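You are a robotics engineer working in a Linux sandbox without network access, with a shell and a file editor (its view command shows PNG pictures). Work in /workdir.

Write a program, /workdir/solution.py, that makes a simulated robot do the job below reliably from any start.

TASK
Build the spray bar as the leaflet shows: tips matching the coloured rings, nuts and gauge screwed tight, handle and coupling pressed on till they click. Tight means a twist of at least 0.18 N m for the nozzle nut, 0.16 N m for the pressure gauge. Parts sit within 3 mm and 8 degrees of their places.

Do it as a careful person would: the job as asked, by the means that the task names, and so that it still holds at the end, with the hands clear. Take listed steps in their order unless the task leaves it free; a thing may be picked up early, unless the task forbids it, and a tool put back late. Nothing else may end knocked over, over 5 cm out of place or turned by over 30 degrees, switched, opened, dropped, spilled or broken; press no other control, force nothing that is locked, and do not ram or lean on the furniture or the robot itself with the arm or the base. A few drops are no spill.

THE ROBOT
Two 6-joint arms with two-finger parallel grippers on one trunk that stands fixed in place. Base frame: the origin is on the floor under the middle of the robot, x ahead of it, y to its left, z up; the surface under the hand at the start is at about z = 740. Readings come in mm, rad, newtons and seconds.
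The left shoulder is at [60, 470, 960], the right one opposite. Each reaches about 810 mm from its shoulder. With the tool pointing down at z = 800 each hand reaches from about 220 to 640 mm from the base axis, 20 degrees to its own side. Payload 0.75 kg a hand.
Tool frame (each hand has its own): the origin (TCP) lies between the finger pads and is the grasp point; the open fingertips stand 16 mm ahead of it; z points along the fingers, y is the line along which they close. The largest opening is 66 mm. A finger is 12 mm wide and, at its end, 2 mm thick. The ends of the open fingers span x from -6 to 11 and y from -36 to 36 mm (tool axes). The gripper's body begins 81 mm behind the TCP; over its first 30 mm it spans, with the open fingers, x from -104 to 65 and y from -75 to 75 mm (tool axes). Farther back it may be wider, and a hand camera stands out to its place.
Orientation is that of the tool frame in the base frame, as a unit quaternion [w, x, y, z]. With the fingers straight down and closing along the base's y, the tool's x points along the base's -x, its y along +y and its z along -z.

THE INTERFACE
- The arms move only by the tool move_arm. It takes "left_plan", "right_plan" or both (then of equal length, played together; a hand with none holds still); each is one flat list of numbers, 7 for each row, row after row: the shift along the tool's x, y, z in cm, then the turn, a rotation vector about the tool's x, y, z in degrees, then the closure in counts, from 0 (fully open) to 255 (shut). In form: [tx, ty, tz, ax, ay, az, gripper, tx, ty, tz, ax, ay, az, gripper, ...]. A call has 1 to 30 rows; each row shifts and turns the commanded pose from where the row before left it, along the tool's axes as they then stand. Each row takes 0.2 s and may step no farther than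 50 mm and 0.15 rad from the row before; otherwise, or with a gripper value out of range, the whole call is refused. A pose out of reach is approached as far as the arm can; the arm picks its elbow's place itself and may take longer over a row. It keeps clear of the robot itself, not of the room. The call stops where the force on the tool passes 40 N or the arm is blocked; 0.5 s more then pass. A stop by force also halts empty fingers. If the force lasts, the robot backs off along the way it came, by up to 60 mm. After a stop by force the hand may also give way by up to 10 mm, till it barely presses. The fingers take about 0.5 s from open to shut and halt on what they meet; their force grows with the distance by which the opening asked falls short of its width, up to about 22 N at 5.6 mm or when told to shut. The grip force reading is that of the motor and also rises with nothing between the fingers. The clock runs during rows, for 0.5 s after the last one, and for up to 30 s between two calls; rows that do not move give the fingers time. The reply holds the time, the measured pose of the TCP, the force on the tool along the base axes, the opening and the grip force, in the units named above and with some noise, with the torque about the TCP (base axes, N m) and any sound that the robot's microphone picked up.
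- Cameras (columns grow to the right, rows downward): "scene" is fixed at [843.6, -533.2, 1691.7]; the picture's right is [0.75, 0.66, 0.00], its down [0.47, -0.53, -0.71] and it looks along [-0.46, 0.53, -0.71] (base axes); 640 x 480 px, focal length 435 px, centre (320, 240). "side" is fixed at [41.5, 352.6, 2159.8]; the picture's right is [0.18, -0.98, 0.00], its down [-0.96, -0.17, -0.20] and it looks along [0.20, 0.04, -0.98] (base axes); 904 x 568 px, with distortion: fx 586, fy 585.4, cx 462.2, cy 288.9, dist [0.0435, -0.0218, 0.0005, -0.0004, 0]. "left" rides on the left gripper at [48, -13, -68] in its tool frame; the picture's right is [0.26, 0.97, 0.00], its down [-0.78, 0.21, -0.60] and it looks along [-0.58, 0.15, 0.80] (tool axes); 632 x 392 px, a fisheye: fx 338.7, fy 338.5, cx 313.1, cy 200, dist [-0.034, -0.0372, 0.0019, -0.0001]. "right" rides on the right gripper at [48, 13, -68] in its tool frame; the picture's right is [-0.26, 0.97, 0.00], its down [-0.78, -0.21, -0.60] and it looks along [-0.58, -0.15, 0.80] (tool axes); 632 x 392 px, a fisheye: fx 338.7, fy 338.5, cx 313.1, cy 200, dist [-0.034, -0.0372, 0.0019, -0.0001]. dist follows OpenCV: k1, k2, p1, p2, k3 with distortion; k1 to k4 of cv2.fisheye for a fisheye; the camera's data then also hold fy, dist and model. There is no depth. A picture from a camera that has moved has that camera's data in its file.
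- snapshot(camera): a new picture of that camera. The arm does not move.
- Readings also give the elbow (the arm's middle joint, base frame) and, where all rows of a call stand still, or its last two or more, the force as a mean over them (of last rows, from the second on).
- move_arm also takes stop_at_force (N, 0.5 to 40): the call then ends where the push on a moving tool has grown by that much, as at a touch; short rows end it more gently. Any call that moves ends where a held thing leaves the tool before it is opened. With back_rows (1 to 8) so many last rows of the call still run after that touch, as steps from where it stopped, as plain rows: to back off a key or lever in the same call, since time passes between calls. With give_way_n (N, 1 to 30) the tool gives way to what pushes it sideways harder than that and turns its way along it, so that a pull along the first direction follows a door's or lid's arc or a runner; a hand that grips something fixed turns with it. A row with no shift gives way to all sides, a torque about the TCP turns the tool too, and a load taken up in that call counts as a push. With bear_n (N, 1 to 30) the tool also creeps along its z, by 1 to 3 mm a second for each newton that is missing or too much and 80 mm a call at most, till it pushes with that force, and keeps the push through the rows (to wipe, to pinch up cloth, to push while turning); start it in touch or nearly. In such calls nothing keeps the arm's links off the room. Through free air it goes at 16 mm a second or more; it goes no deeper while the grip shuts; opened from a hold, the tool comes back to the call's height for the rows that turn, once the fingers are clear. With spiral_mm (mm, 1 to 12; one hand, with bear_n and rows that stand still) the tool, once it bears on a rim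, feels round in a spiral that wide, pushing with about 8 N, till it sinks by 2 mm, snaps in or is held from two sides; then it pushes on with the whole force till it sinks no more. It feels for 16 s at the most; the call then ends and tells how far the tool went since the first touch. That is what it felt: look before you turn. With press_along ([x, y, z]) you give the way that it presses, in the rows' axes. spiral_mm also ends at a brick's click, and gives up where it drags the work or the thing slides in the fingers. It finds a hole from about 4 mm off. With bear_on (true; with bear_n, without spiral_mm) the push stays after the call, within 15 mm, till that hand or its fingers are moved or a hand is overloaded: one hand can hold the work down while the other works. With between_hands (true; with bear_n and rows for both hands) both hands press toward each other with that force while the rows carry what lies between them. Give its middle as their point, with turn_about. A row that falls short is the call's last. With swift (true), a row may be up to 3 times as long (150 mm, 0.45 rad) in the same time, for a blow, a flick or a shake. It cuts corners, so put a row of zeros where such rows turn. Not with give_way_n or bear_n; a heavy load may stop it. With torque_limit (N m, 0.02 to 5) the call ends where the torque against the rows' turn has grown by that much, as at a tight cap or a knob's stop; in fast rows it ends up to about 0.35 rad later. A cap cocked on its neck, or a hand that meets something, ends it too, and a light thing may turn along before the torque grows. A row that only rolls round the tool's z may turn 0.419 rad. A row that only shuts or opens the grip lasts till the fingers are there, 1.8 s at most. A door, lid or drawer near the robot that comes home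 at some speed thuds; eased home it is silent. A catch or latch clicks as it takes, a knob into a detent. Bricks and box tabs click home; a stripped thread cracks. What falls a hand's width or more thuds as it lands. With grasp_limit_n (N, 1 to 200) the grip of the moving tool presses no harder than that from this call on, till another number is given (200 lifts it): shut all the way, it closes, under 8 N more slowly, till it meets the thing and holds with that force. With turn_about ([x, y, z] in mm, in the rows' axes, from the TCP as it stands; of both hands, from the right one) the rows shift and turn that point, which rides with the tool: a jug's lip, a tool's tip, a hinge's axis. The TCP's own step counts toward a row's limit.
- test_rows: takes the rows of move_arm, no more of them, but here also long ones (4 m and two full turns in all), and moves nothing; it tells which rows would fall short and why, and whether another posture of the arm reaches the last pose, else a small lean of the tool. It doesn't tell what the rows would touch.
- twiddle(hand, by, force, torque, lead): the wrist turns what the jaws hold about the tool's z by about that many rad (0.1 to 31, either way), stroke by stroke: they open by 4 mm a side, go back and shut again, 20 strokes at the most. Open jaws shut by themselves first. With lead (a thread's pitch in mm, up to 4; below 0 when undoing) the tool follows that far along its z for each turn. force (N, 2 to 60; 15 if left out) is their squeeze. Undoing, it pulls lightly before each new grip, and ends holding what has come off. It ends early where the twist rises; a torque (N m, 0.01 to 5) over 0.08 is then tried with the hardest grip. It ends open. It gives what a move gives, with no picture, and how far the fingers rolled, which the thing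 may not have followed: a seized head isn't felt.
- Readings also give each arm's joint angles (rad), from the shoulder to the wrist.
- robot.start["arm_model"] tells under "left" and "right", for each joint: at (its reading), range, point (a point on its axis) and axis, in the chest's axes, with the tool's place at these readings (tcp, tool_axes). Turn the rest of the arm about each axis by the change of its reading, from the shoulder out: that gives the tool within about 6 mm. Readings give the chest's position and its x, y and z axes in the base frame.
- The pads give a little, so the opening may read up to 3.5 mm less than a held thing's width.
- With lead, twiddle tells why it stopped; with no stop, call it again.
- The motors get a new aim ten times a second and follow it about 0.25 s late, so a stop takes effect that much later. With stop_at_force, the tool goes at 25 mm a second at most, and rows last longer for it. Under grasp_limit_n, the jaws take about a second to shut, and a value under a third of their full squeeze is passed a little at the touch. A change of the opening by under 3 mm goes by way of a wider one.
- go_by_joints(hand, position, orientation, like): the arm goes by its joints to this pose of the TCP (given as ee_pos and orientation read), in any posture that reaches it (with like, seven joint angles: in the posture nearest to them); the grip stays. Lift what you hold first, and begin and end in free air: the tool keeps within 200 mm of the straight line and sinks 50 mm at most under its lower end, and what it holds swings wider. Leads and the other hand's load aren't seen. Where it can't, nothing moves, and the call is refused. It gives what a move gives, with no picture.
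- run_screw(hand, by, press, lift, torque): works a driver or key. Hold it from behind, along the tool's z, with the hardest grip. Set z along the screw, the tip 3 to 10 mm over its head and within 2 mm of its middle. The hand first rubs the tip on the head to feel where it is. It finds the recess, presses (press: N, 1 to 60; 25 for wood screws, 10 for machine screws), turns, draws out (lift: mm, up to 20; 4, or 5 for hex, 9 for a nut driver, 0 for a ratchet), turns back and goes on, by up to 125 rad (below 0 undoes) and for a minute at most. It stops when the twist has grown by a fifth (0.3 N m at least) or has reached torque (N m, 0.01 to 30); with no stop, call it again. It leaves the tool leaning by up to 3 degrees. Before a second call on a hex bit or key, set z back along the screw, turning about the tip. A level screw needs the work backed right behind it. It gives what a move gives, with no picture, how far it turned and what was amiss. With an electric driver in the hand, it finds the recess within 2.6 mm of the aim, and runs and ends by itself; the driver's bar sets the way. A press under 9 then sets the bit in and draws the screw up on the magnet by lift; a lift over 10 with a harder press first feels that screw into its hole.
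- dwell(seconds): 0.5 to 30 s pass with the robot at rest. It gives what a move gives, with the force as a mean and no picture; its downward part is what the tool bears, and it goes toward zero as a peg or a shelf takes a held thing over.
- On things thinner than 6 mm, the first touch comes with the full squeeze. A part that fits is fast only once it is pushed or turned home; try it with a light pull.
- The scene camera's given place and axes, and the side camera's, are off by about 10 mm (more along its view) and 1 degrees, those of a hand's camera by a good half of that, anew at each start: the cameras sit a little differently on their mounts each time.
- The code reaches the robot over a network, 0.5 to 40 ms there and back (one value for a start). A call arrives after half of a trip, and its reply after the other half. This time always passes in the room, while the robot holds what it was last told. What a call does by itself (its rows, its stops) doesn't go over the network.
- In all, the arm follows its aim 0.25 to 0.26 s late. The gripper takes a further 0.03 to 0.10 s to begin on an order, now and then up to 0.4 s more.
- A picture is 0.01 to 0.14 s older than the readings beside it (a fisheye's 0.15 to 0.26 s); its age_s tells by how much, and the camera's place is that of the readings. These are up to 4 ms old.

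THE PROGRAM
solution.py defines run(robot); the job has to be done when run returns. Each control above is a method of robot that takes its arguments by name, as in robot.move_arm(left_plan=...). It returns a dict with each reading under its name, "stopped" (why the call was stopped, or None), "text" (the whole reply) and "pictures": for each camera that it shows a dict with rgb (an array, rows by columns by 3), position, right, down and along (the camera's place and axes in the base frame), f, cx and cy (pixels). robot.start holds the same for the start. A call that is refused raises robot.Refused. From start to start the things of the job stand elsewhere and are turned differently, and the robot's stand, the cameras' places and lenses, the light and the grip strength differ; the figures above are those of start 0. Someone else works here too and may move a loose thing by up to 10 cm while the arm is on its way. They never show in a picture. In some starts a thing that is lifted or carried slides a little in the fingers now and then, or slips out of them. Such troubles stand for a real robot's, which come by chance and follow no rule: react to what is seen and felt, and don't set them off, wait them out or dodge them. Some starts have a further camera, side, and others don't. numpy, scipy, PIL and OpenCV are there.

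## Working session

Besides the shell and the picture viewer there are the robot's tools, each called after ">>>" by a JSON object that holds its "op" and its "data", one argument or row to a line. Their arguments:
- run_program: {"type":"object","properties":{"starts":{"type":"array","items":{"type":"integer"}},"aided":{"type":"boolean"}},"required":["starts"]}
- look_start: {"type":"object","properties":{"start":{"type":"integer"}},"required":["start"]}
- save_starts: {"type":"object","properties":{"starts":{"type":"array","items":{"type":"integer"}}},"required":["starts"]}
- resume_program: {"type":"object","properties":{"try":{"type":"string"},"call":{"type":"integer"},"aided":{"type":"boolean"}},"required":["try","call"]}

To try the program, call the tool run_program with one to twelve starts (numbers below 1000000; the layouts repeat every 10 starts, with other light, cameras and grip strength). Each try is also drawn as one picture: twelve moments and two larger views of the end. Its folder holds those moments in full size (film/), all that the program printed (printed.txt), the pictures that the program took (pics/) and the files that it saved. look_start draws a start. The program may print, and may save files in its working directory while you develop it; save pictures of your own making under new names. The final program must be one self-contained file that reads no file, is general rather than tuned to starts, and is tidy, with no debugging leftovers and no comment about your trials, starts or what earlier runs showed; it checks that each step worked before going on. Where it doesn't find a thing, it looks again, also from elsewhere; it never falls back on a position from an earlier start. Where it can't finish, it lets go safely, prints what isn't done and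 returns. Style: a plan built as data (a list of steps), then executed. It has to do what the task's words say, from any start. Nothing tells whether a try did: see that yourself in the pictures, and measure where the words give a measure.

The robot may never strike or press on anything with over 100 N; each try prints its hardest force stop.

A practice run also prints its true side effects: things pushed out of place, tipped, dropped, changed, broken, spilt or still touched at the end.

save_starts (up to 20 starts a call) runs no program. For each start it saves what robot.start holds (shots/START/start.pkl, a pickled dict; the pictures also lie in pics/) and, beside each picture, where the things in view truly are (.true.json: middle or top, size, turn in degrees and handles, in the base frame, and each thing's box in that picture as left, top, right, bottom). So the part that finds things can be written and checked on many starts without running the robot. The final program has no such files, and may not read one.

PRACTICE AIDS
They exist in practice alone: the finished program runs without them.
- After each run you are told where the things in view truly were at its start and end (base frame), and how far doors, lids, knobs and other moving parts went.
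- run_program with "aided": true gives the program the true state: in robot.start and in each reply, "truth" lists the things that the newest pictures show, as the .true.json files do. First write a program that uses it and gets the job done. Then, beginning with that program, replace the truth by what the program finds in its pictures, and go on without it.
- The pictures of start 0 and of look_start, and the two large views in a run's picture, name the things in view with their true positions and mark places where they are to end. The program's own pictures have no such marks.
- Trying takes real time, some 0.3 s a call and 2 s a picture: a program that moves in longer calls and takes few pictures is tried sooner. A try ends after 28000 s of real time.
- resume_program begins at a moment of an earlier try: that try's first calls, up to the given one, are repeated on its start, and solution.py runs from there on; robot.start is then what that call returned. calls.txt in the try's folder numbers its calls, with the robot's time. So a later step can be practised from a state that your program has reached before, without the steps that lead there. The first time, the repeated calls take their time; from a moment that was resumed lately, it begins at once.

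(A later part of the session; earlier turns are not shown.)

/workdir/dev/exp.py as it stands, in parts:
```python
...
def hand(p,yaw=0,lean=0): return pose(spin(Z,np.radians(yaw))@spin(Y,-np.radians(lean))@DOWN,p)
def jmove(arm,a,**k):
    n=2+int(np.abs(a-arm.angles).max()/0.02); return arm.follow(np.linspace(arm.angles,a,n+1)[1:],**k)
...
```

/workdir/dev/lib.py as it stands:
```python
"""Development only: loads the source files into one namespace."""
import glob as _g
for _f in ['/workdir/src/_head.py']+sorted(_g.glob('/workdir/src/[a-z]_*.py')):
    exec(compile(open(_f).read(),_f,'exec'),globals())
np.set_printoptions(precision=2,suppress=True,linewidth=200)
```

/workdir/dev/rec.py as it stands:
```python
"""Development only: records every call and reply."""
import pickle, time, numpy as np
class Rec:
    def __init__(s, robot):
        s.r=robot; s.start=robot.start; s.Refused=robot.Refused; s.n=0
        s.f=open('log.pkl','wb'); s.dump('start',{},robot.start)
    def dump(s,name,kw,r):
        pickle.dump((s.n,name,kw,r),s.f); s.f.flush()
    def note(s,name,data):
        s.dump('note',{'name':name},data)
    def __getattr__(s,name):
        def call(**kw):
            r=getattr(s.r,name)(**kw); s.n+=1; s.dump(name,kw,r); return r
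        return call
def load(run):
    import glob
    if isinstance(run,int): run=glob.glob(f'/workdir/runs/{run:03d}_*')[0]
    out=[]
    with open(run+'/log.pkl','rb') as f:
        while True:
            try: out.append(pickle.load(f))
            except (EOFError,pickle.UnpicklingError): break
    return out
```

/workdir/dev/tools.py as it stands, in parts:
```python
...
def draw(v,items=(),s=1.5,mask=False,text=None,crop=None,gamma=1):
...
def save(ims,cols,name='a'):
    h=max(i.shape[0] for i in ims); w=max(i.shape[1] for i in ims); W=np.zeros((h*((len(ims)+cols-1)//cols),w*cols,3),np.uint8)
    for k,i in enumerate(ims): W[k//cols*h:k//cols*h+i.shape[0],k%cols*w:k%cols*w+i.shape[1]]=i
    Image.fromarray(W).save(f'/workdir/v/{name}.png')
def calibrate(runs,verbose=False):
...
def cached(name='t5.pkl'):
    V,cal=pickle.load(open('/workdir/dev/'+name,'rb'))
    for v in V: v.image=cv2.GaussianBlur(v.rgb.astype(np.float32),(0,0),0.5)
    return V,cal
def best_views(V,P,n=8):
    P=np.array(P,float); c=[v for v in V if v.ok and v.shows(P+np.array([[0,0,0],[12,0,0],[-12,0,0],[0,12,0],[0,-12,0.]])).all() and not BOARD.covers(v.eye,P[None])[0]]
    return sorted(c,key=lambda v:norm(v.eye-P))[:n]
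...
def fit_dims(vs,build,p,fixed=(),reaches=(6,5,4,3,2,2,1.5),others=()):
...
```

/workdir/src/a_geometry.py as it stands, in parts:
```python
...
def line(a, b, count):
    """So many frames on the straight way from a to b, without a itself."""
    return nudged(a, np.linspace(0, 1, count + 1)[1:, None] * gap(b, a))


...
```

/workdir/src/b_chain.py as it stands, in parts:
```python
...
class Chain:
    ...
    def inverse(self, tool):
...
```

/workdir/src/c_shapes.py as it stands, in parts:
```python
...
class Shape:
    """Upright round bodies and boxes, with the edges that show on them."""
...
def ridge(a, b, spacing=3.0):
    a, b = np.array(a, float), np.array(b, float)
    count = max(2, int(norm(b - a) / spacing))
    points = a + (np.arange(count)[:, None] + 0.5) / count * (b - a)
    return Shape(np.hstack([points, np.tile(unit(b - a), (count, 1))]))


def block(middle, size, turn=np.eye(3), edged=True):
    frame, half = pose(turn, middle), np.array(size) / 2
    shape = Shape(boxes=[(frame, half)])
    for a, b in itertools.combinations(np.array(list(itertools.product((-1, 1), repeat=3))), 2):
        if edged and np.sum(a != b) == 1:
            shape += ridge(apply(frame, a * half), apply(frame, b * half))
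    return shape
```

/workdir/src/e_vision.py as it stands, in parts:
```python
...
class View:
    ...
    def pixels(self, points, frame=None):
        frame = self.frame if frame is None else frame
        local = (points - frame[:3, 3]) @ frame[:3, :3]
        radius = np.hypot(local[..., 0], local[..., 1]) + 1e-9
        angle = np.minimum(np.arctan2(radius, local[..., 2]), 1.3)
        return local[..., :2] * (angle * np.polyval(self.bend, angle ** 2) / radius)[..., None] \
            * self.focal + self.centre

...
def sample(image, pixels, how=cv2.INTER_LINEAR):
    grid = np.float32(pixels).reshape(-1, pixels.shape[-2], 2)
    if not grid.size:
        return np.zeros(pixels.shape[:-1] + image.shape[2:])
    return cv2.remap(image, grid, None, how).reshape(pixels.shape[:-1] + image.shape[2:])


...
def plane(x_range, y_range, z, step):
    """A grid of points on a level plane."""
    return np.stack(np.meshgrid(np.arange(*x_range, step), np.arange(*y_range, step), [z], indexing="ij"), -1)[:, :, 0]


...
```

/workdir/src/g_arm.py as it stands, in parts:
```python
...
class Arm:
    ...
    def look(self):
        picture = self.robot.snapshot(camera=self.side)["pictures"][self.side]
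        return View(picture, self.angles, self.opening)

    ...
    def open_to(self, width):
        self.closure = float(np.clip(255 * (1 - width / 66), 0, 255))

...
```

View /workdir/v/a.png

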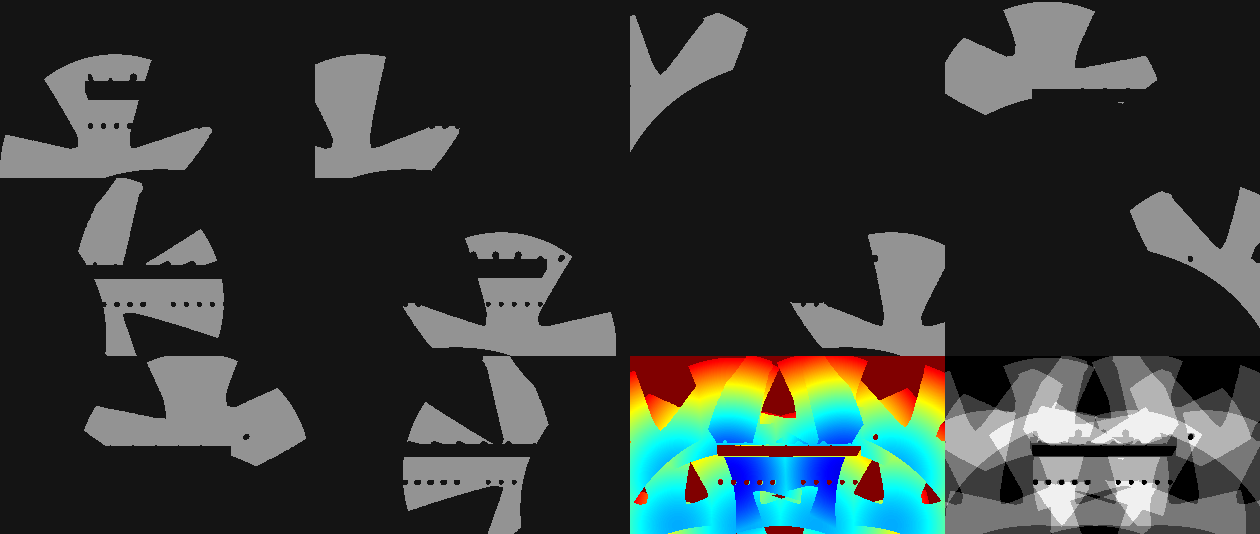

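```bash
cd /workdir; cat > solution.py <<'E'
import sys; sys.path.insert(0,'/workdir/dev')
from exp import *
POSES={'left':[((240,110,1000),0,-8,52),((400,120,930),-90,0,36),((470,130,1010),-10,12,66),((440,380,1010),25,10,66),((430,280,1000),90,0,66),((240,380,1000),0,-8,66),((330,330,960),0,-8,66)],
 'right':[((240,-200,1000),0,-8,52),((420,-250,930),90,0,36),((480,-220,1010),10,12,66),((450,-500,1010),-20,10,66),((430,-400,1000),-90,0,66),((240,-500,1000),0,-8,66),((330,-420,960),0,-8,66)]}
def run(robot):
    robot=Rec(robot); arms={h:Arm(robot,h) for h in POSES}
    jmove(arms['right'],arms['right'].chain.inverse(hand((340,-450,1000))))
    for h,arm in arms.items():
        for p,yaw,lean,w in POSES[h]:
            arm.open_to(w); jmove(arm,arm.chain.inverse(hand(p,yaw,lean)),rest=1); arm.look()
        jmove(arm,arm.chain.inverse(hand((340,450 if h=='left' else -450,1000))))
E
```

```text
(no output)
```

>>> {"op": "run_program", "data": {
  "starts": [20,21,22,23,24,25,26,27,28,29]
}}

```text
start 20: the program ran to its end; ended at 46 s after 31 calls; force stops 0; side effects: none; picture: runs/017_start20/film.png
truly, at the start (base frame, mm): nozzle strainer middle [283.0, -54.0, 764.0], turned 147.0 degrees; red spray tip middle [304.0, -131.0, 759.0], turned 51.0 degrees; nozzle strainer middle [382.0, 194.0, 764.0], turned -36.0 degrees; yellow spray tip middle [574.0, -7.0, 759.0], turned 126.0 degrees; nozzle strainer middle [304.0, 0.0, 764.0], turned -163.0 degrees; blue spray tip middle [574.0, -271.0, 759.0], turned 57.0 degrees; nozzle strainer middle [542.0, 161.0, 764.0], turned -89.0 degrees; yellow spray tip middle [562.0, -218.0, 759.0], turned 41.0 degrees; nozzle strainer middle [292.0, 83.0, 764.0], turned -167.0 degrees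; red spray tip middle [387.0, -360.0, 759.0], turned 129.0 degrees; nozzle nut middle [358.0, 342.0, 760.0], turned -151.0 degrees; nozzle nut middle [517.0, 264.0, 760.0], turned 13.0 degrees; nozzle nut middle [649.0, 256.0, 752.0], turned -41.0 degrees; nozzle nut middle [274.0, 265.0, 760.0], turned -24.0 degrees; nozzle nut middle [639.0, 164.0, 752.0], turned 27.0 degrees; pressure gauge middle [317.0, -405.0, 771.0], turned 141.0 degrees
truly, at the end (base frame, mm): nozzle strainer middle [283.0, -54.0, 764.0], turned 147.0 degrees; red spray tip middle [304.0, -131.0, 759.0], turned 51.0 degrees; nozzle strainer middle [382.0, 194.0, 764.0], turned -36.0 degrees; yellow spray tip middle [574.0, -7.0, 759.0], turned 126.0 degrees; nozzle strainer middle [304.0, 0.0, 764.0], turned -163.0 degrees; blue spray tip middle [574.0, -271.0, 759.0], turned 57.0 degrees; nozzle strainer middle [542.0, 161.0, 764.0], turned -89.0 degrees; yellow spray tip middle [562.0, -218.0, 759.0], turned 41.0 degrees; nozzle strainer middle [292.0, 83.0, 764.0], turned -167.0 degrees; red spray tip middle [387.0, -360.0, 759.0], turned 129.0 degrees; nozzle nut middle [358.0, 342.0, 760.0], turned -151.0 degrees; nozzle nut middle [517.0, 264.0, 760.0], turned 13.0 degrees; nozzle nut middle [649.0, 256.0, 752.0], turned -41.0 degrees; nozzle nut middle [274.0, 265.0, 760.0], turned -24.0 degrees; nozzle nut middle [639.0, 164.0, 752.0], turned 27.0 degrees; pressure gauge middle [317.0, -405.0, 771.0], turned 141.0 degrees

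start 21: the program ran to its end; ended at 46 s after 31 calls; force stops 0; side effects: none; picture: runs/017_start21/film.png
truly, at the start (base frame, mm): nozzle strainer middle [398.0, 362.0, 764.0], turned 109.0 degrees; red spray tip middle [616.0, 7.0, 759.0], turned 15.0 degrees; nozzle strainer middle [399.0, 459.0, 756.0], turned 32.0 degrees; yellow spray tip middle [353.0, -351.0, 759.0], turned -123.0 degrees; nozzle strainer middle [438.0, 7.0, 764.0], turned 101.0 degrees; blue spray tip middle [318.0, -190.0, 759.0], turned -80.0 degrees; nozzle strainer middle [342.0, 270.0, 764.0], turned -167.0 degrees; yellow spray tip middle [423.0, -35.0, 759.0], turned -20.0 degrees; nozzle strainer middle [596.0, 213.0, 764.0], turned -70.0 degrees; red spray tip middle [392.0, -97.0, 759.0], turned -23.0 degrees; nozzle nut middle [675.0, 179.0, 752.0], turned 45.0 degrees; nozzle nut middle [432.0, 302.0, 760.0], turned -144.0 degrees; nozzle nut middle [357.0, 95.0, 760.0], turned -19.0 degrees; nozzle nut middle [695.0, 256.0, 752.0], turned 89.0 degrees; nozzle nut middle [523.0, 378.0, 760.0], turned -177.0 degrees; pressure gauge middle [589.0, -481.0, 771.0], turned 81.0 degrees
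truly, at the end (base frame, mm): nozzle strainer middle [398.0, 362.0, 764.0], turned 109.0 degrees; red spray tip middle [616.0, 7.0, 759.0], turned 15.0 degrees; nozzle strainer middle [399.0, 459.0, 756.0], turned 32.0 degrees; yellow spray tip middle [353.0, -351.0, 759.0], turned -123.0 degrees; nozzle strainer middle [438.0, 7.0, 764.0], turned 101.0 degrees; blue spray tip middle [318.0, -190.0, 759.0], turned -80.0 degrees; nozzle strainer middle [342.0, 270.0, 764.0], turned -167.0 degrees; yellow spray tip middle [423.0, -35.0, 759.0], turned -20.0 degrees; nozzle strainer middle [596.0, 213.0, 764.0], turned -70.0 degrees; red spray tip middle [392.0, -97.0, 759.0], turned -23.0 degrees; nozzle nut middle [675.0, 179.0, 752.0], turned 45.0 degrees; nozzle nut middle [432.0, 302.0, 760.0], turned -144.0 degrees; nozzle nut middle [357.0, 95.0, 760.0], turned -19.0 degrees; nozzle nut middle [695.0, 256.0, 752.0], turned 89.0 degrees; nozzle nut middle [523.0, 378.0, 760.0], turned -177.0 degrees; pressure gauge middle [589.0, -481.0, 771.0], turned 81.0 degrees

start 22: the program ran to its end; ended at 45 s after 31 calls; force stops 0; side effects: none; picture: runs/017_start22/film.png
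truly, at the start (base frame, mm): nozzle strainer middle [434.0, 313.0, 764.0], turned 171.0 degrees; red spray tip middle [599.0, -400.0, 759.0], turned 124.0 degrees; nozzle strainer middle [445.0, -44.0, 764.0], turned 175.0 degrees; yellow spray tip middle [363.0, -239.0, 759.0], turned 125.0 degrees; nozzle strainer middle [438.0, 88.0, 764.0], turned 6.0 degrees; blue spray tip middle [696.0, -431.0, 748.0], turned 93.0 degrees; nozzle strainer middle [612.0, 107.0, 764.0], turned 123.0 degrees; yellow spray tip middle [383.0, -476.0, 759.0], turned -96.0 degrees; nozzle strainer middle [619.0, 149.0, 764.0], turned 26.0 degrees; red spray tip middle [324.0, -102.0, 759.0], turned 113.0 degrees; nozzle nut middle [384.0, 296.0, 760.0], turned -127.0 degrees; nozzle nut middle [622.0, 292.0, 760.0], turned 19.0 degrees; nozzle nut middle [338.0, 128.0, 760.0], turned -92.0 degrees; nozzle nut middle [361.0, 205.0, 760.0], turned -134.0 degrees; nozzle nut middle [486.0, 301.0, 760.0], turned 35.0 degrees; pressure gauge middle [628.0, -483.0, 771.0], turned 95.0 degrees
truly, at the end (base frame, mm): nozzle strainer middle [434.0, 313.0, 764.0], turned 171.0 degrees; red spray tip middle [599.0, -400.0, 759.0], turned 124.0 degrees; nozzle strainer middle [445.0, -44.0, 764.0], turned 175.0 degrees; yellow spray tip middle [363.0, -239.0, 759.0], turned 125.0 degrees; nozzle strainer middle [438.0, 88.0, 764.0], turned 6.0 degrees; blue spray tip middle [696.0, -431.0, 748.0], turned 93.0 degrees; nozzle strainer middle [612.0, 107.0, 764.0], turned 123.0 degrees; yellow spray tip middle [383.0, -476.0, 759.0], turned -96.0 degrees; nozzle strainer middle [619.0, 149.0, 764.0], turned 26.0 degrees; red spray tip middle [324.0, -102.0, 759.0], turned 113.0 degrees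; nozzle nut middle [384.0, 296.0, 760.0], turned -127.0 degrees; nozzle nut middle [622.0, 292.0, 760.0], turned 19.0 degrees; nozzle nut middle [338.0, 128.0, 760.0], turned -92.0 degrees; nozzle nut middle [361.0, 205.0, 760.0], turned -134.0 degrees; nozzle nut middle [486.0, 301.0, 760.0], turned 35.0 degrees; pressure gauge middle [628.0, -483.0, 771.0], turned 95.0 degrees

start 23: the program ran to its end; ended at 47 s after 31 calls; force stops 0; side effects: none; picture: runs/017_start23/film.png
truly, at the start (base frame, mm): nozzle strainer middle [596.0, 367.0, 756.0], turned 9.0 degrees; red spray tip middle [311.0, -224.0, 759.0], turned 112.0 degrees; nozzle strainer middle [284.0, 162.0, 764.0], turned 113.0 degrees; yellow spray tip middle [283.0, -60.0, 759.0], turned -13.0 degrees; nozzle strainer middle [301.0, 304.0, 764.0], turned 56.0 degrees; blue spray tip middle [325.0, -406.0, 759.0], turned -108.0 degrees; nozzle strainer middle [631.0, 204.0, 756.0], turned -55.0 degrees; yellow spray tip middle [409.0, -361.0, 759.0], turned -104.0 degrees; nozzle strainer middle [518.0, 283.0, 764.0], turned 73.0 degrees; red spray tip middle [567.0, -379.0, 759.0], turned 52.0 degrees; nozzle nut middle [557.0, 121.0, 760.0], turned -160.0 degrees; nozzle nut middle [450.0, 300.0, 760.0], turned 127.0 degrees; nozzle nut middle [601.0, 313.0, 757.0], turned -99.0 degrees; nozzle nut middle [419.0, 379.0, 760.0], turned -156.0 degrees; nozzle nut middle [364.0, 375.0, 760.0], turned 24.0 degrees; pressure gauge middle [278.0, -305.0, 771.0], turned 117.0 degrees
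truly, at the end (base frame, mm): nozzle strainer middle [596.0, 367.0, 756.0], turned 9.0 degrees; red spray tip middle [311.0, -224.0, 759.0], turned 112.0 degrees; nozzle strainer middle [284.0, 162.0, 764.0], turned 113.0 degrees; yellow spray tip middle [283.0, -60.0, 759.0], turned -13.0 degrees; nozzle strainer middle [301.0, 304.0, 764.0], turned 56.0 degrees; blue spray tip middle [325.0, -406.0, 759.0], turned -108.0 degrees; nozzle strainer middle [631.0, 204.0, 756.0], turned -55.0 degrees; yellow spray tip middle [409.0, -361.0, 759.0], turned -104.0 degrees; nozzle strainer middle [518.0, 283.0, 764.0], turned 73.0 degrees; red spray tip middle [567.0, -379.0, 759.0], turned 52.0 degrees; nozzle nut middle [557.0, 121.0, 760.0], turned -160.0 degrees; nozzle nut middle [450.0, 300.0, 760.0], turned 127.0 degrees; nozzle nut middle [601.0, 313.0, 757.0], turned -99.0 degrees; nozzle nut middle [419.0, 379.0, 760.0], turned -156.0 degrees; nozzle nut middle [364.0, 375.0, 760.0], turned 24.0 degrees; pressure gauge middle [278.0, -305.0, 771.0], turned 117.0 degrees

start 24: the program ran to its end; ended at 45 s after 31 calls; force stops 0; side effects: none; picture: runs/017_start24/film.png
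truly, at the start (base frame, mm): nozzle strainer middle [315.0, 4.0, 764.0], turned 10.0 degrees; red spray tip middle [625.0, -156.0, 759.0], turned -142.0 degrees; nozzle strainer middle [607.0, 412.0, 764.0], turned -50.0 degrees; yellow spray tip middle [396.0, -342.0, 759.0], turned -36.0 degrees; nozzle strainer middle [615.0, 286.0, 764.0], turned -35.0 degrees; blue spray tip middle [489.0, -501.0, 748.0], turned 172.0 degrees; nozzle strainer middle [369.0, -41.0, 764.0], turned -131.0 degrees; yellow spray tip middle [686.0, -323.0, 751.0], turned -90.0 degrees; nozzle strainer middle [356.0, 350.0, 764.0], turned -54.0 degrees; red spray tip middle [359.0, 81.0, 759.0], turned 48.0 degrees; nozzle nut middle [329.0, 195.0, 760.0], turned -136.0 degrees; nozzle nut middle [481.0, 387.0, 760.0], turned -165.0 degrees; nozzle nut middle [385.0, 34.0, 760.0], turned 8.0 degrees; nozzle nut middle [698.0, 313.0, 752.0], turned -115.0 degrees; nozzle nut middle [329.0, 249.0, 760.0], turned 80.0 degrees; pressure gauge middle [618.0, -307.0, 771.0], turned 101.0 degrees
truly, at the end (base frame, mm): nozzle strainer middle [315.0, 4.0, 764.0], turned 10.0 degrees; red spray tip middle [625.0, -156.0, 759.0], turned -142.0 degrees; nozzle strainer middle [607.0, 412.0, 764.0], turned -50.0 degrees; yellow spray tip middle [396.0, -342.0, 759.0], turned -36.0 degrees; nozzle strainer middle [615.0, 286.0, 764.0], turned -35.0 degrees; blue spray tip middle [489.0, -501.0, 748.0], turned 172.0 degrees; nozzle strainer middle [369.0, -41.0, 764.0], turned -131.0 degrees; yellow spray tip middle [686.0, -323.0, 751.0], turned -90.0 degrees; nozzle strainer middle [356.0, 350.0, 764.0], turned -54.0 degrees; red spray tip middle [359.0, 81.0, 759.0], turned 48.0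 degrees; nozzle nut middle [329.0, 195.0, 760.0], turned -136.0 degrees; nozzle nut middle [481.0, 387.0, 760.0], turned -165.0 degrees; nozzle nut middle [385.0, 34.0, 760.0], turned 8.0 degrees; nozzle nut middle [698.0, 313.0, 752.0], turned -115.0 degrees; nozzle nut middle [329.0, 249.0, 760.0], turned 80.0 degrees; pressure gauge middle [618.0, -307.0, 771.0], turned 101.0 degrees

start 25: the program ran to its end; ended at 46 s after 31 calls; force stops 0; side effects: none; picture: runs/017_start25/film.png
truly, at the start (base frame, mm): nozzle strainer middle [554.0, -69.0, 764.0], turned 130.0 degrees; red spray tip middle [329.0, 2.0, 759.0], turned 94.0 degrees; nozzle strainer middle [332.0, 83.0, 764.0], turned 61.0 degrees; yellow spray tip middle [294.0, -299.0, 759.0], turned 77.0 degrees; nozzle strainer middle [285.0, -41.0, 764.0], turned 135.0 degrees; blue spray tip middle [317.0, -346.0, 759.0], turned -15.0 degrees; nozzle strainer middle [312.0, 295.0, 764.0], turned 5.0 degrees; yellow spray tip middle [306.0, -212.0, 759.0], turned -104.0 degrees; nozzle strainer middle [414.0, 257.0, 764.0], turned -106.0 degrees; red spray tip middle [345.0, -543.0, 759.0], turned -37.0 degrees; nozzle nut middle [527.0, 274.0, 760.0], turned -136.0 degrees; nozzle nut middle [363.0, 256.0, 760.0], turned 29.0 degrees; nozzle nut middle [403.0, 355.0, 756.0], turned -110.0 degrees; nozzle nut middle [273.0, 144.0, 760.0], turned 0.0 degrees; nozzle nut middle [599.0, 196.0, 758.0], turned -138.0 degrees; pressure gauge middle [416.0, -510.0, 771.0], turned -20.0 degrees
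truly, at the end (base frame, mm): nozzle strainer middle [554.0, -69.0, 764.0], turned 130.0 degrees; red spray tip middle [329.0, 2.0, 759.0], turned 94.0 degrees; nozzle strainer middle [332.0, 83.0, 764.0], turned 61.0 degrees; yellow spray tip middle [294.0, -299.0, 759.0], turned 77.0 degrees; nozzle strainer middle [285.0, -41.0, 764.0], turned 135.0 degrees; blue spray tip middle [317.0, -346.0, 759.0], turned -15.0 degrees; nozzle strainer middle [312.0, 295.0, 764.0], turned 5.0 degrees; yellow spray tip middle [306.0, -212.0, 759.0], turned -104.0 degrees; nozzle strainer middle [414.0, 257.0, 764.0], turned -106.0 degrees; red spray tip middle [345.0, -543.0, 759.0], turned -37.0 degrees; nozzle nut middle [527.0, 274.0, 760.0], turned -136.0 degrees; nozzle nut middle [363.0, 256.0, 760.0], turned 29.0 degrees; nozzle nut middle [403.0, 355.0, 756.0], turned -110.0 degrees; nozzle nut middle [273.0, 144.0, 760.0], turned 0.0 degrees; nozzle nut middle [599.0, 196.0, 758.0], turned -138.0 degrees; pressure gauge middle [416.0, -510.0, 771.0], turned -20.0 degrees

start 26: the program ran to its end; ended at 46 s after 31 calls; force stops 0; side effects: none; picture: runs/017_start26/film.png
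truly, at the start (base frame, mm): nozzle strainer middle [353.0, -34.0, 764.0], turned 77.0 degrees; red spray tip middle [626.0, -296.0, 751.0], turned 138.0 degrees; nozzle strainer middle [632.0, 377.0, 756.0], turned -153.0 degrees; yellow spray tip middle [568.0, -177.0, 759.0], turned -140.0 degrees; nozzle strainer middle [642.0, 216.0, 756.0], turned -10.0 degrees; blue spray tip middle [503.0, -473.0, 759.0], turned -15.0 degrees; nozzle strainer middle [581.0, 123.0, 764.0], turned -167.0 degrees; yellow spray tip middle [334.0, -294.0, 759.0], turned -70.0 degrees; nozzle strainer middle [277.0, 223.0, 764.0], turned -62.0 degrees; red spray tip middle [438.0, -503.0, 759.0], turned 44.0 degrees; nozzle nut middle [556.0, -39.0, 760.0], turned 69.0 degrees; nozzle nut middle [503.0, 270.0, 760.0], turned 63.0 degrees; nozzle nut middle [647.0, 290.0, 752.0], turned -47.0 degrees; nozzle nut middle [259.0, 150.0, 760.0], turned -168.0 degrees; nozzle nut middle [457.0, 332.0, 760.0], turned -9.0 degrees; pressure gauge middle [566.0, -415.0, 771.0], turned 2.0 degrees
truly, at the end (base frame, mm): nozzle strainer middle [353.0, -34.0, 764.0], turned 77.0 degrees; red spray tip middle [626.0, -296.0, 751.0], turned 138.0 degrees; nozzle strainer middle [632.0, 377.0, 756.0], turned -153.0 degrees; yellow spray tip middle [568.0, -177.0, 759.0], turned -140.0 degrees; nozzle strainer middle [642.0, 216.0, 756.0], turned -10.0 degrees; blue spray tip middle [503.0, -473.0, 759.0], turned -15.0 degrees; nozzle strainer middle [581.0, 123.0, 764.0], turned -167.0 degrees; yellow spray tip middle [334.0, -294.0, 759.0], turned -70.0 degrees; nozzle strainer middle [277.0, 223.0, 764.0], turned -62.0 degrees; red spray tip middle [438.0, -503.0, 759.0], turned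 44.0 degrees; nozzle nut middle [556.0, -39.0, 760.0], turned 69.0 degrees; nozzle nut middle [503.0, 270.0, 760.0], turned 63.0 degrees; nozzle nut middle [647.0, 290.0, 752.0], turned -47.0 degrees; nozzle nut middle [259.0, 150.0, 760.0], turned -168.0 degrees; nozzle nut middle [457.0, 332.0, 760.0], turned -9.0 degrees; pressure gauge middle [566.0, -415.0, 771.0], turned 2.0 degrees

start 27: the program ran to its end; ended at 47 s after 31 calls; force stops 0; side effects: none; picture: runs/017_start27/film.png
truly, at the start (base frame, mm): nozzle strainer middle [573.0, 202.0, 764.0], turned -61.0 degrees; red spray tip middle [583.0, -98.0, 759.0], turned 125.0 degrees; nozzle strainer middle [306.0, 298.0, 764.0], turned -95.0 degrees; yellow spray tip middle [331.0, 129.0, 759.0], turned 151.0 degrees; nozzle strainer middle [284.0, 241.0, 764.0], turned -170.0 degrees; blue spray tip middle [554.0, -238.0, 759.0], turned -99.0 degrees; nozzle strainer middle [335.0, -63.0, 764.0], turned 0.0 degrees; yellow spray tip middle [312.0, -461.0, 759.0], turned -176.0 degrees; nozzle strainer middle [357.0, 193.0, 764.0], turned 18.0 degrees; red spray tip middle [370.0, -443.0, 759.0], turned 56.0 degrees; nozzle nut middle [418.0, 358.0, 760.0], turned 63.0 degrees; nozzle nut middle [386.0, 302.0, 760.0], turned -53.0 degrees; nozzle nut middle [550.0, 285.0, 760.0], turned -148.0 degrees; nozzle nut middle [275.0, 169.0, 760.0], turned -76.0 degrees; nozzle nut middle [744.0, 251.0, 752.0], turned 70.0 degrees; pressure gauge middle [621.0, -399.0, 763.0], turned -178.0 degrees
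truly, at the end (base frame, mm): nozzle strainer middle [573.0, 202.0, 764.0], turned -61.0 degrees; red spray tip middle [583.0, -98.0, 759.0], turned 125.0 degrees; nozzle strainer middle [306.0, 298.0, 764.0], turned -95.0 degrees; yellow spray tip middle [331.0, 129.0, 759.0], turned 151.0 degrees; nozzle strainer middle [284.0, 241.0, 764.0], turned -170.0 degrees; blue spray tip middle [554.0, -238.0, 759.0], turned -99.0 degrees; nozzle strainer middle [335.0, -63.0, 764.0], turned 0.0 degrees; yellow spray tip middle [312.0, -461.0, 759.0], turned -176.0 degrees; nozzle strainer middle [357.0, 193.0, 764.0], turned 18.0 degrees; red spray tip middle [370.0, -443.0, 759.0], turned 56.0 degrees; nozzle nut middle [418.0, 358.0, 760.0], turned 63.0 degrees; nozzle nut middle [386.0, 302.0, 760.0], turned -53.0 degrees; nozzle nut middle [550.0, 285.0, 760.0], turned -148.0 degrees; nozzle nut middle [275.0, 169.0, 760.0], turned -76.0 degrees; nozzle nut middle [744.0, 251.0, 752.0], turned 70.0 degrees; pressure gauge middle [621.0, -399.0, 763.0], turned -178.0 degrees

start 28: the program ran to its end; ended at 45 s after 31 calls; force stops 0; side effects: none; picture: runs/017_start28/film.png
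truly, at the start (base frame, mm): nozzle strainer middle [301.0, 308.0, 764.0], turned -147.0 degrees; red spray tip middle [284.0, 118.0, 759.0], turned 136.0 degrees; nozzle strainer middle [380.0, 335.0, 764.0], turned 45.0 degrees; yellow spray tip middle [381.0, -405.0, 759.0], turned 162.0 degrees; nozzle strainer middle [361.0, -209.0, 764.0], turned -33.0 degrees; blue spray tip middle [261.0, -98.0, 759.0], turned -127.0 degrees; nozzle strainer middle [319.0, -8.0, 764.0], turned 76.0 degrees; yellow spray tip middle [390.0, -157.0, 759.0], turned -151.0 degrees; nozzle strainer middle [554.0, -112.0, 764.0], turned -15.0 degrees; red spray tip middle [365.0, -365.0, 759.0], turned 83.0 degrees; nozzle nut middle [441.0, 269.0, 760.0], turned 150.0 degrees; nozzle nut middle [680.0, 311.0, 752.0], turned 178.0 degrees; nozzle nut middle [560.0, 371.0, 760.0], turned 36.0 degrees; nozzle nut middle [738.0, 305.0, 752.0], turned 162.0 degrees; nozzle nut middle [604.0, 237.0, 756.0], turned -16.0 degrees; pressure gauge middle [584.0, -480.0, 771.0], turned 13.0 degrees
truly, at the end (base frame, mm): nozzle strainer middle [301.0, 308.0, 764.0], turned -147.0 degrees; red spray tip middle [284.0, 118.0, 759.0], turned 136.0 degrees; nozzle strainer middle [380.0, 335.0, 764.0], turned 45.0 degrees; yellow spray tip middle [381.0, -405.0, 759.0], turned 162.0 degrees; nozzle strainer middle [361.0, -209.0, 764.0], turned -33.0 degrees; blue spray tip middle [261.0, -98.0, 759.0], turned -127.0 degrees; nozzle strainer middle [319.0, -8.0, 764.0], turned 76.0 degrees; yellow spray tip middle [390.0, -157.0, 759.0], turned -151.0 degrees; nozzle strainer middle [554.0, -112.0, 764.0], turned -15.0 degrees; red spray tip middle [365.0, -365.0, 759.0], turned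 83.0 degrees; nozzle nut middle [441.0, 269.0, 760.0], turned 150.0 degrees; nozzle nut middle [680.0, 311.0, 752.0], turned 178.0 degrees; nozzle nut middle [560.0, 371.0, 760.0], turned 36.0 degrees; nozzle nut middle [738.0, 305.0, 752.0], turned 162.0 degrees; nozzle nut middle [604.0, 237.0, 756.0], turned -16.0 degrees; pressure gauge middle [584.0, -480.0, 771.0], turned 13.0 degrees

start 29: the program ran to its end; ended at 46 s after 31 calls; force stops 0; side effects: none; picture: runs/017_start29/film.png
truly, at the start (base frame, mm): nozzle strainer middle [660.0, 222.0, 756.0], turned 113.0 degrees; red spray tip middle [290.0, -79.0, 759.0], turned -30.0 degrees; nozzle strainer middle [279.0, 1.0, 764.0], turned -116.0 degrees; yellow spray tip middle [371.0, -79.0, 759.0], turned -69.0 degrees; nozzle strainer middle [287.0, 219.0, 764.0], turned 147.0 degrees; blue spray tip middle [517.0, -372.0, 759.0], turned -169.0 degrees; nozzle strainer middle [512.0, 344.0, 764.0], turned 134.0 degrees; yellow spray tip middle [508.0, -507.0, 759.0], turned 109.0 degrees; nozzle strainer middle [360.0, -33.0, 764.0], turned 57.0 degrees; red spray tip middle [338.0, -494.0, 759.0], turned 85.0 degrees; nozzle nut middle [444.0, 263.0, 760.0], turned -97.0 degrees; nozzle nut middle [555.0, 218.0, 760.0], turned -40.0 degrees; nozzle nut middle [351.0, 381.0, 760.0], turned -133.0 degrees; nozzle nut middle [441.0, 372.0, 760.0], turned -99.0 degrees; nozzle nut middle [293.0, 315.0, 760.0], turned -25.0 degrees; pressure gauge middle [600.0, -431.0, 763.0], turned -12.0 degrees
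truly, at the end (base frame, mm): nozzle strainer middle [660.0, 222.0, 756.0], turned 113.0 degrees; red spray tip middle [290.0, -79.0, 759.0], turned -30.0 degrees; nozzle strainer middle [279.0, 1.0, 764.0], turned -116.0 degrees; yellow spray tip middle [371.0, -79.0, 759.0], turned -69.0 degrees; nozzle strainer middle [287.0, 219.0, 764.0], turned 147.0 degrees; blue spray tip middle [517.0, -372.0, 759.0], turned -169.0 degrees; nozzle strainer middle [512.0, 344.0, 764.0], turned 134.0 degrees; yellow spray tip middle [508.0, -507.0, 759.0], turned 109.0 degrees; nozzle strainer middle [360.0, -33.0, 764.0], turned 57.0 degrees; red spray tip middle [338.0, -494.0, 759.0], turned 85.0 degrees; nozzle nut middle [444.0, 263.0, 760.0], turned -97.0 degrees; nozzle nut middle [555.0, 218.0, 760.0], turned -40.0 degrees; nozzle nut middle [351.0, 381.0, 760.0], turned -133.0 degrees; nozzle nut middle [441.0, 372.0, 760.0], turned -99.0 degrees; nozzle nut middle [293.0, 315.0, 760.0], turned -25.0 degrees; pressure gauge middle [600.0, -431.0, 763.0], turned -12.0 degrees
```

```bash
cd /workdir/dev; cat > s1.py <<'E'
from tools import *
D={}
for s in range(20,30):
    V,cal=calibrate([f'017_start{s}'])
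    print(s,' '.join('%s%.2f/%d'%('' if v.ok else '!',v.board.score,v.board.count) for v in V))
    for v in V: v.image=None
    D[s]=(V,cal)
pickle.dump(D,open('s1.pkl','wb'))
E
time python3 s1.py
cat >> tools.py <<'E'
def surveys(name='s1.pkl'):
    D=pickle.load(open('/workdir/dev/'+name,'rb'))
    for V,cal in D.values():
        for v in V: v.image=cv2.GaussianBlur(v.rgb.astype(np.float32),(0,0),0.5)
    return D
E
cat > a.py <<'E'
from tools import *
V=surveys()[23][0]
save([draw(v,[(BOARD,np.eye(4))],s=.75,text='%s %d'%(v.h,v.n)) for v in V],4)
E
python3 a.py
```

```text
20 0.69/340 0.61/650 !0.66/127 !0.14/633 !0.18/397 !0.17/487 0.85/192 0.77/583 0.70/722 0.75/209 !0.82/47 !0.87/47 !0.87/119 0.89/277
21 0.74/528 0.70/736 0.72/502 !0.17/790 !0.16/501 !0.22/431 0.85/209 0.56/464 0.63/823 0.69/565 !0.84/47 !0.86/61 !0.70/144 0.75/231
22 0.63/394 0.53/722 0.54/423 !0.12/826 !0.27/135 !0.56/51 0.66/192 0.66/509 0.71/709 0.77/587 !0.21/578 !0.89/93 !0.23/456 0.83/261
23 0.62/527 0.49/773 0.54/252 !0.17/606 !0.98/11 !0.61/70 0.69/240 0.73/547 0.69/773 0.69/375 !0.87/47 !0.90/47 !0.76/47 0.86/277
24 0.59/489 0.55/732 0.61/551 !0.14/769 !0.83/48 !0.68/28 0.73/200 0.61/425 0.63/765 0.65/521 !0.87/47 !0.06/775 !0.00/0 0.79/256
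25 0.75/402 0.58/790 0.70/307 !0.12/490 !0.36/170 0.76/225 0.74/241 0.61/709 !0.19/716 !0.15/363 !0.05/741 !0.86/130 0.62/272 0.74/414
26 0.68/488 !0.36/387 !0.13/887 !0.12/770 !0.22/323 !0.66/109 0.76/229 0.69/466 0.66/732 0.71/202 !0.05/324 !0.00/0 !0.18/248 0.85/262
27 0.53/351 0.48/696 0.52/261 !0.11/685 !0.15/798 !0.11/728 0.65/230 0.62/653 !0.15/356 !0.13/338 !0.15/382 !0.00/0 0.73/209 0.81/277
28 0.76/443 !0.23/408 !0.15/646 !0.16/724 !0.20/406 !0.20/553 0.87/192 0.65/219 !0.17/691 !0.21/348 !0.11/513 !0.16/279 0.61/178 0.59/277
29 0.70/508 0.59/661 0.62/276 !0.13/908 !0.87/48 0.77/253 0.75/357 0.70/628 !0.19/721 !0.13/917 !0.15/257 !0.00/0 !0.32/145 0.86/277
real	0m44.937s
user	0m43.187s
sys	0m1.870s
```

View /workdir/v/a.png

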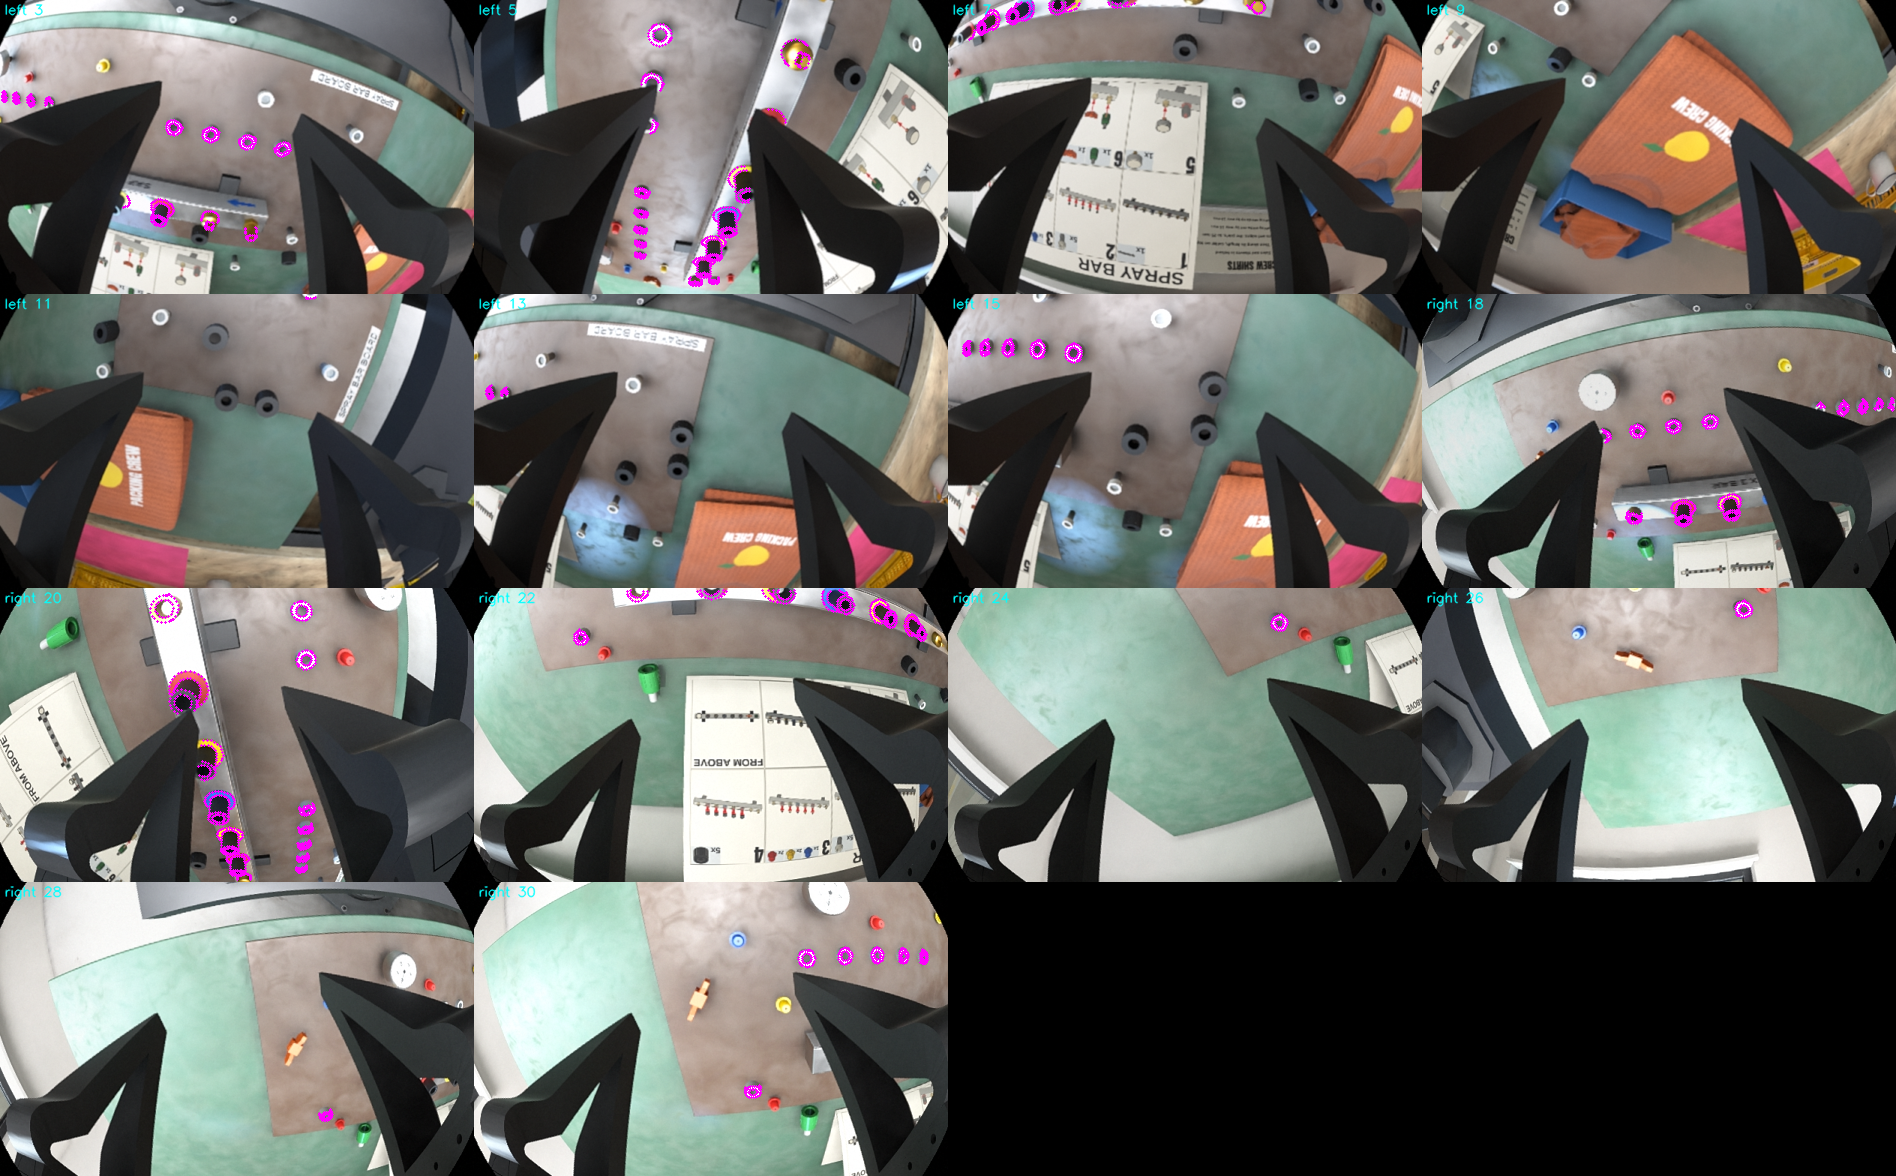

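```bash
cd /workdir/dev; cat > s2.py <<'E'
from tools import *
D=surveys()
def build(p):
    c=[(p['x0'],p['y0']),(p['x1'],p['y0']),(p['x1'],p['y1']),(p['x0'],p['y1'])]
    return sum([ridge((*a,p['z']),(*b,p['z']),10) for a,b in zip(c,c[1:]+c[:1])],Shape()),np.eye(4)
for s,(V,cal) in D.items():
    vs=[v for v in V if v.ok and v.board.count>190]
    print(s,len(vs),end=' '); p,(sh,T)=fit_dims(vs,build,dict(x0=-240,x1=120,y0=-428,y1=475,z=0),fixed=('z',),others=(BOARD,))
V,cal=cached(); vs=[v for v in V if v.ok]
p,(sh,T)=fit_dims(vs,build,dict(x0=-240,x1=120,y0=-428,y1=475,z=0),others=(BOARD,))
def top(v,x,y,r=40,res=.25,z=0):
    G=plane((x-r,x+r),(y-r,y+r),z,res)[::-1,::-1]; im=np.uint8(sample(v.image,v.pixels(G),cv2.INTER_CUBIC).clip(0,255)).copy(); n=int(r/res)
    cv2.drawMarker(im,(n,n),(255,0,255),cv2.MARKER_CROSS,10); cv2.putText(im,str(v.eye.round()),(4,14),0,.45,(0,255,255)); return im
ims=[]
for c in [(p['x0'],p['y0']),(p['x1'],p['y0']),(p['x1'],p['y1']),(p['x0'],p['y1'])]:
    b=best_views(V,(*c,0),4); ims+=[top(v,*c) for v in b]+[np.zeros((9,9,3),np.uint8)]*(4-len(b))
save(ims,4)
E
time python3 s2.py
```

```text
20 7 {'x0': -238.72, 'x1': 119.6, 'y0': -424.9, 'y1': 473.97, 'z': 0.0} med 0.16
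21 8 {'x0': -239.52, 'x1': 119.5, 'y0': -424.9, 'y1': 474.33, 'z': 0.0} med 0.19
22 8 {'x0': -239.32, 'x1': 118.92, 'y0': -425.1, 'y1': 474.26, 'z': 0.0} med 0.21
23 8 {'x0': -238.82, 'x1': 119.72, 'y0': -425.01, 'y1': 473.34, 'z': 0.0} med 0.17
24 8 {'x0': -239.19, 'x1': 118.97, 'y0': -424.42, 'y1': 474.83, 'z': 0.0} med 0.16
25 8 {'x0': -238.8, 'x1': 119.74, 'y0': -424.69, 'y1': 474.13, 'z': 0.0} med 0.24
26 6 {'x0': -238.77, 'x1': 119.18, 'y0': -424.71, 'y1': 474.16, 'z': 0.0} med 0.18
27 7 {'x0': -238.61, 'x1': 119.31, 'y0': -425.28, 'y1': 473.75, 'z': 0.0} med 0.19
28 4 {'x0': -238.94, 'x1': 119.39, 'y0': -430.57, 'y1': 474.61, 'z': 0.0} med 0.09
29 7 {'x0': -238.81, 'x1': 119.19, 'y0': -424.71, 'y1': 473.83, 'z': 0.0} med 0.19
{'x0': -239.0, 'x1': 119.43, 'y0': -424.96, 'y1': 474.41, 'z': -0.38} med 0.20
real	0m6.205s
user	0m5.434s
sys	0m0.954s
```

View /workdir/v/a.png

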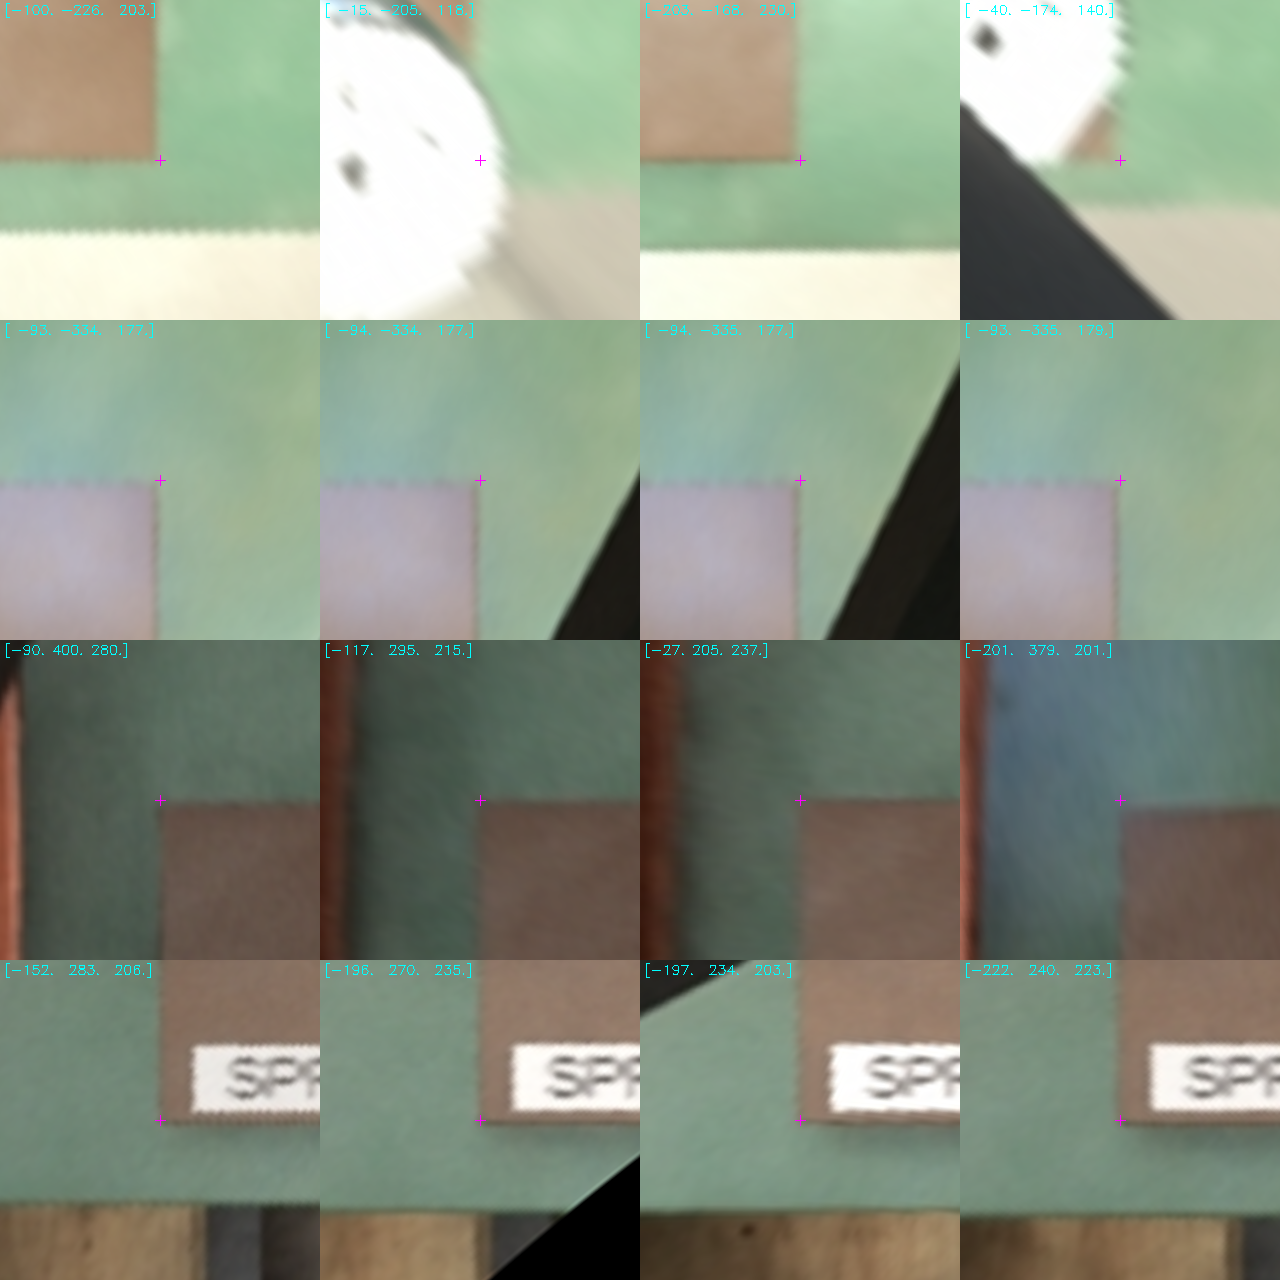

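```bash
cd /workdir/dev; cat > s3.py <<'E'
from tools import *
V,cal=cached(); vs=[v for v in V if v.ok]
def feet(p):
    return block((0,p['ya'],p['h']/2),(p['l'],p['w'],p['h']))+block((0,p['yb'],p['h']/2),(p['l'],p['w'],p['h'])),np.eye(4)
def top(v,x,y,r=60,res=.4,z=0):
    G=plane((x-r,x+r),(y-r,y+r),z,res)[::-1,::-1]; im=np.uint8(sample(v.image,v.pixels(G),cv2.INTER_CUBIC).clip(0,255)).copy(); n=int(r/res)
    for k in range(-r,r,10): i=int((k+r)/res); cv2.line(im,(i,0),(i,6),(0,255,255)); cv2.line(im,(0,i),(6,i),(0,255,255))
    cv2.drawMarker(im,(n,n),(255,0,255),cv2.MARKER_CROSS,10); cv2.putText(im,str(v.eye.round()),(4,24),0,.45,(0,255,255)); return im
ims=[]
for c,z,r,res in [((-30,-185),14,60,.4),((-30,240),14,60,.4),((-230,410),0,75,.5),((30,520),15,150,1)]:
    b=best_views(V,(*c,z),5); ims+=[top(v,*c,z=z,r=r,res=res) for v in b]+[np.zeros((9,9,3),np.uint8)]*(5-len(b))
save(ims,5)
E
time python3 s3.py
```

```text
real	0m1.776s
user	0m1.641s
sys	0m0.330s
```

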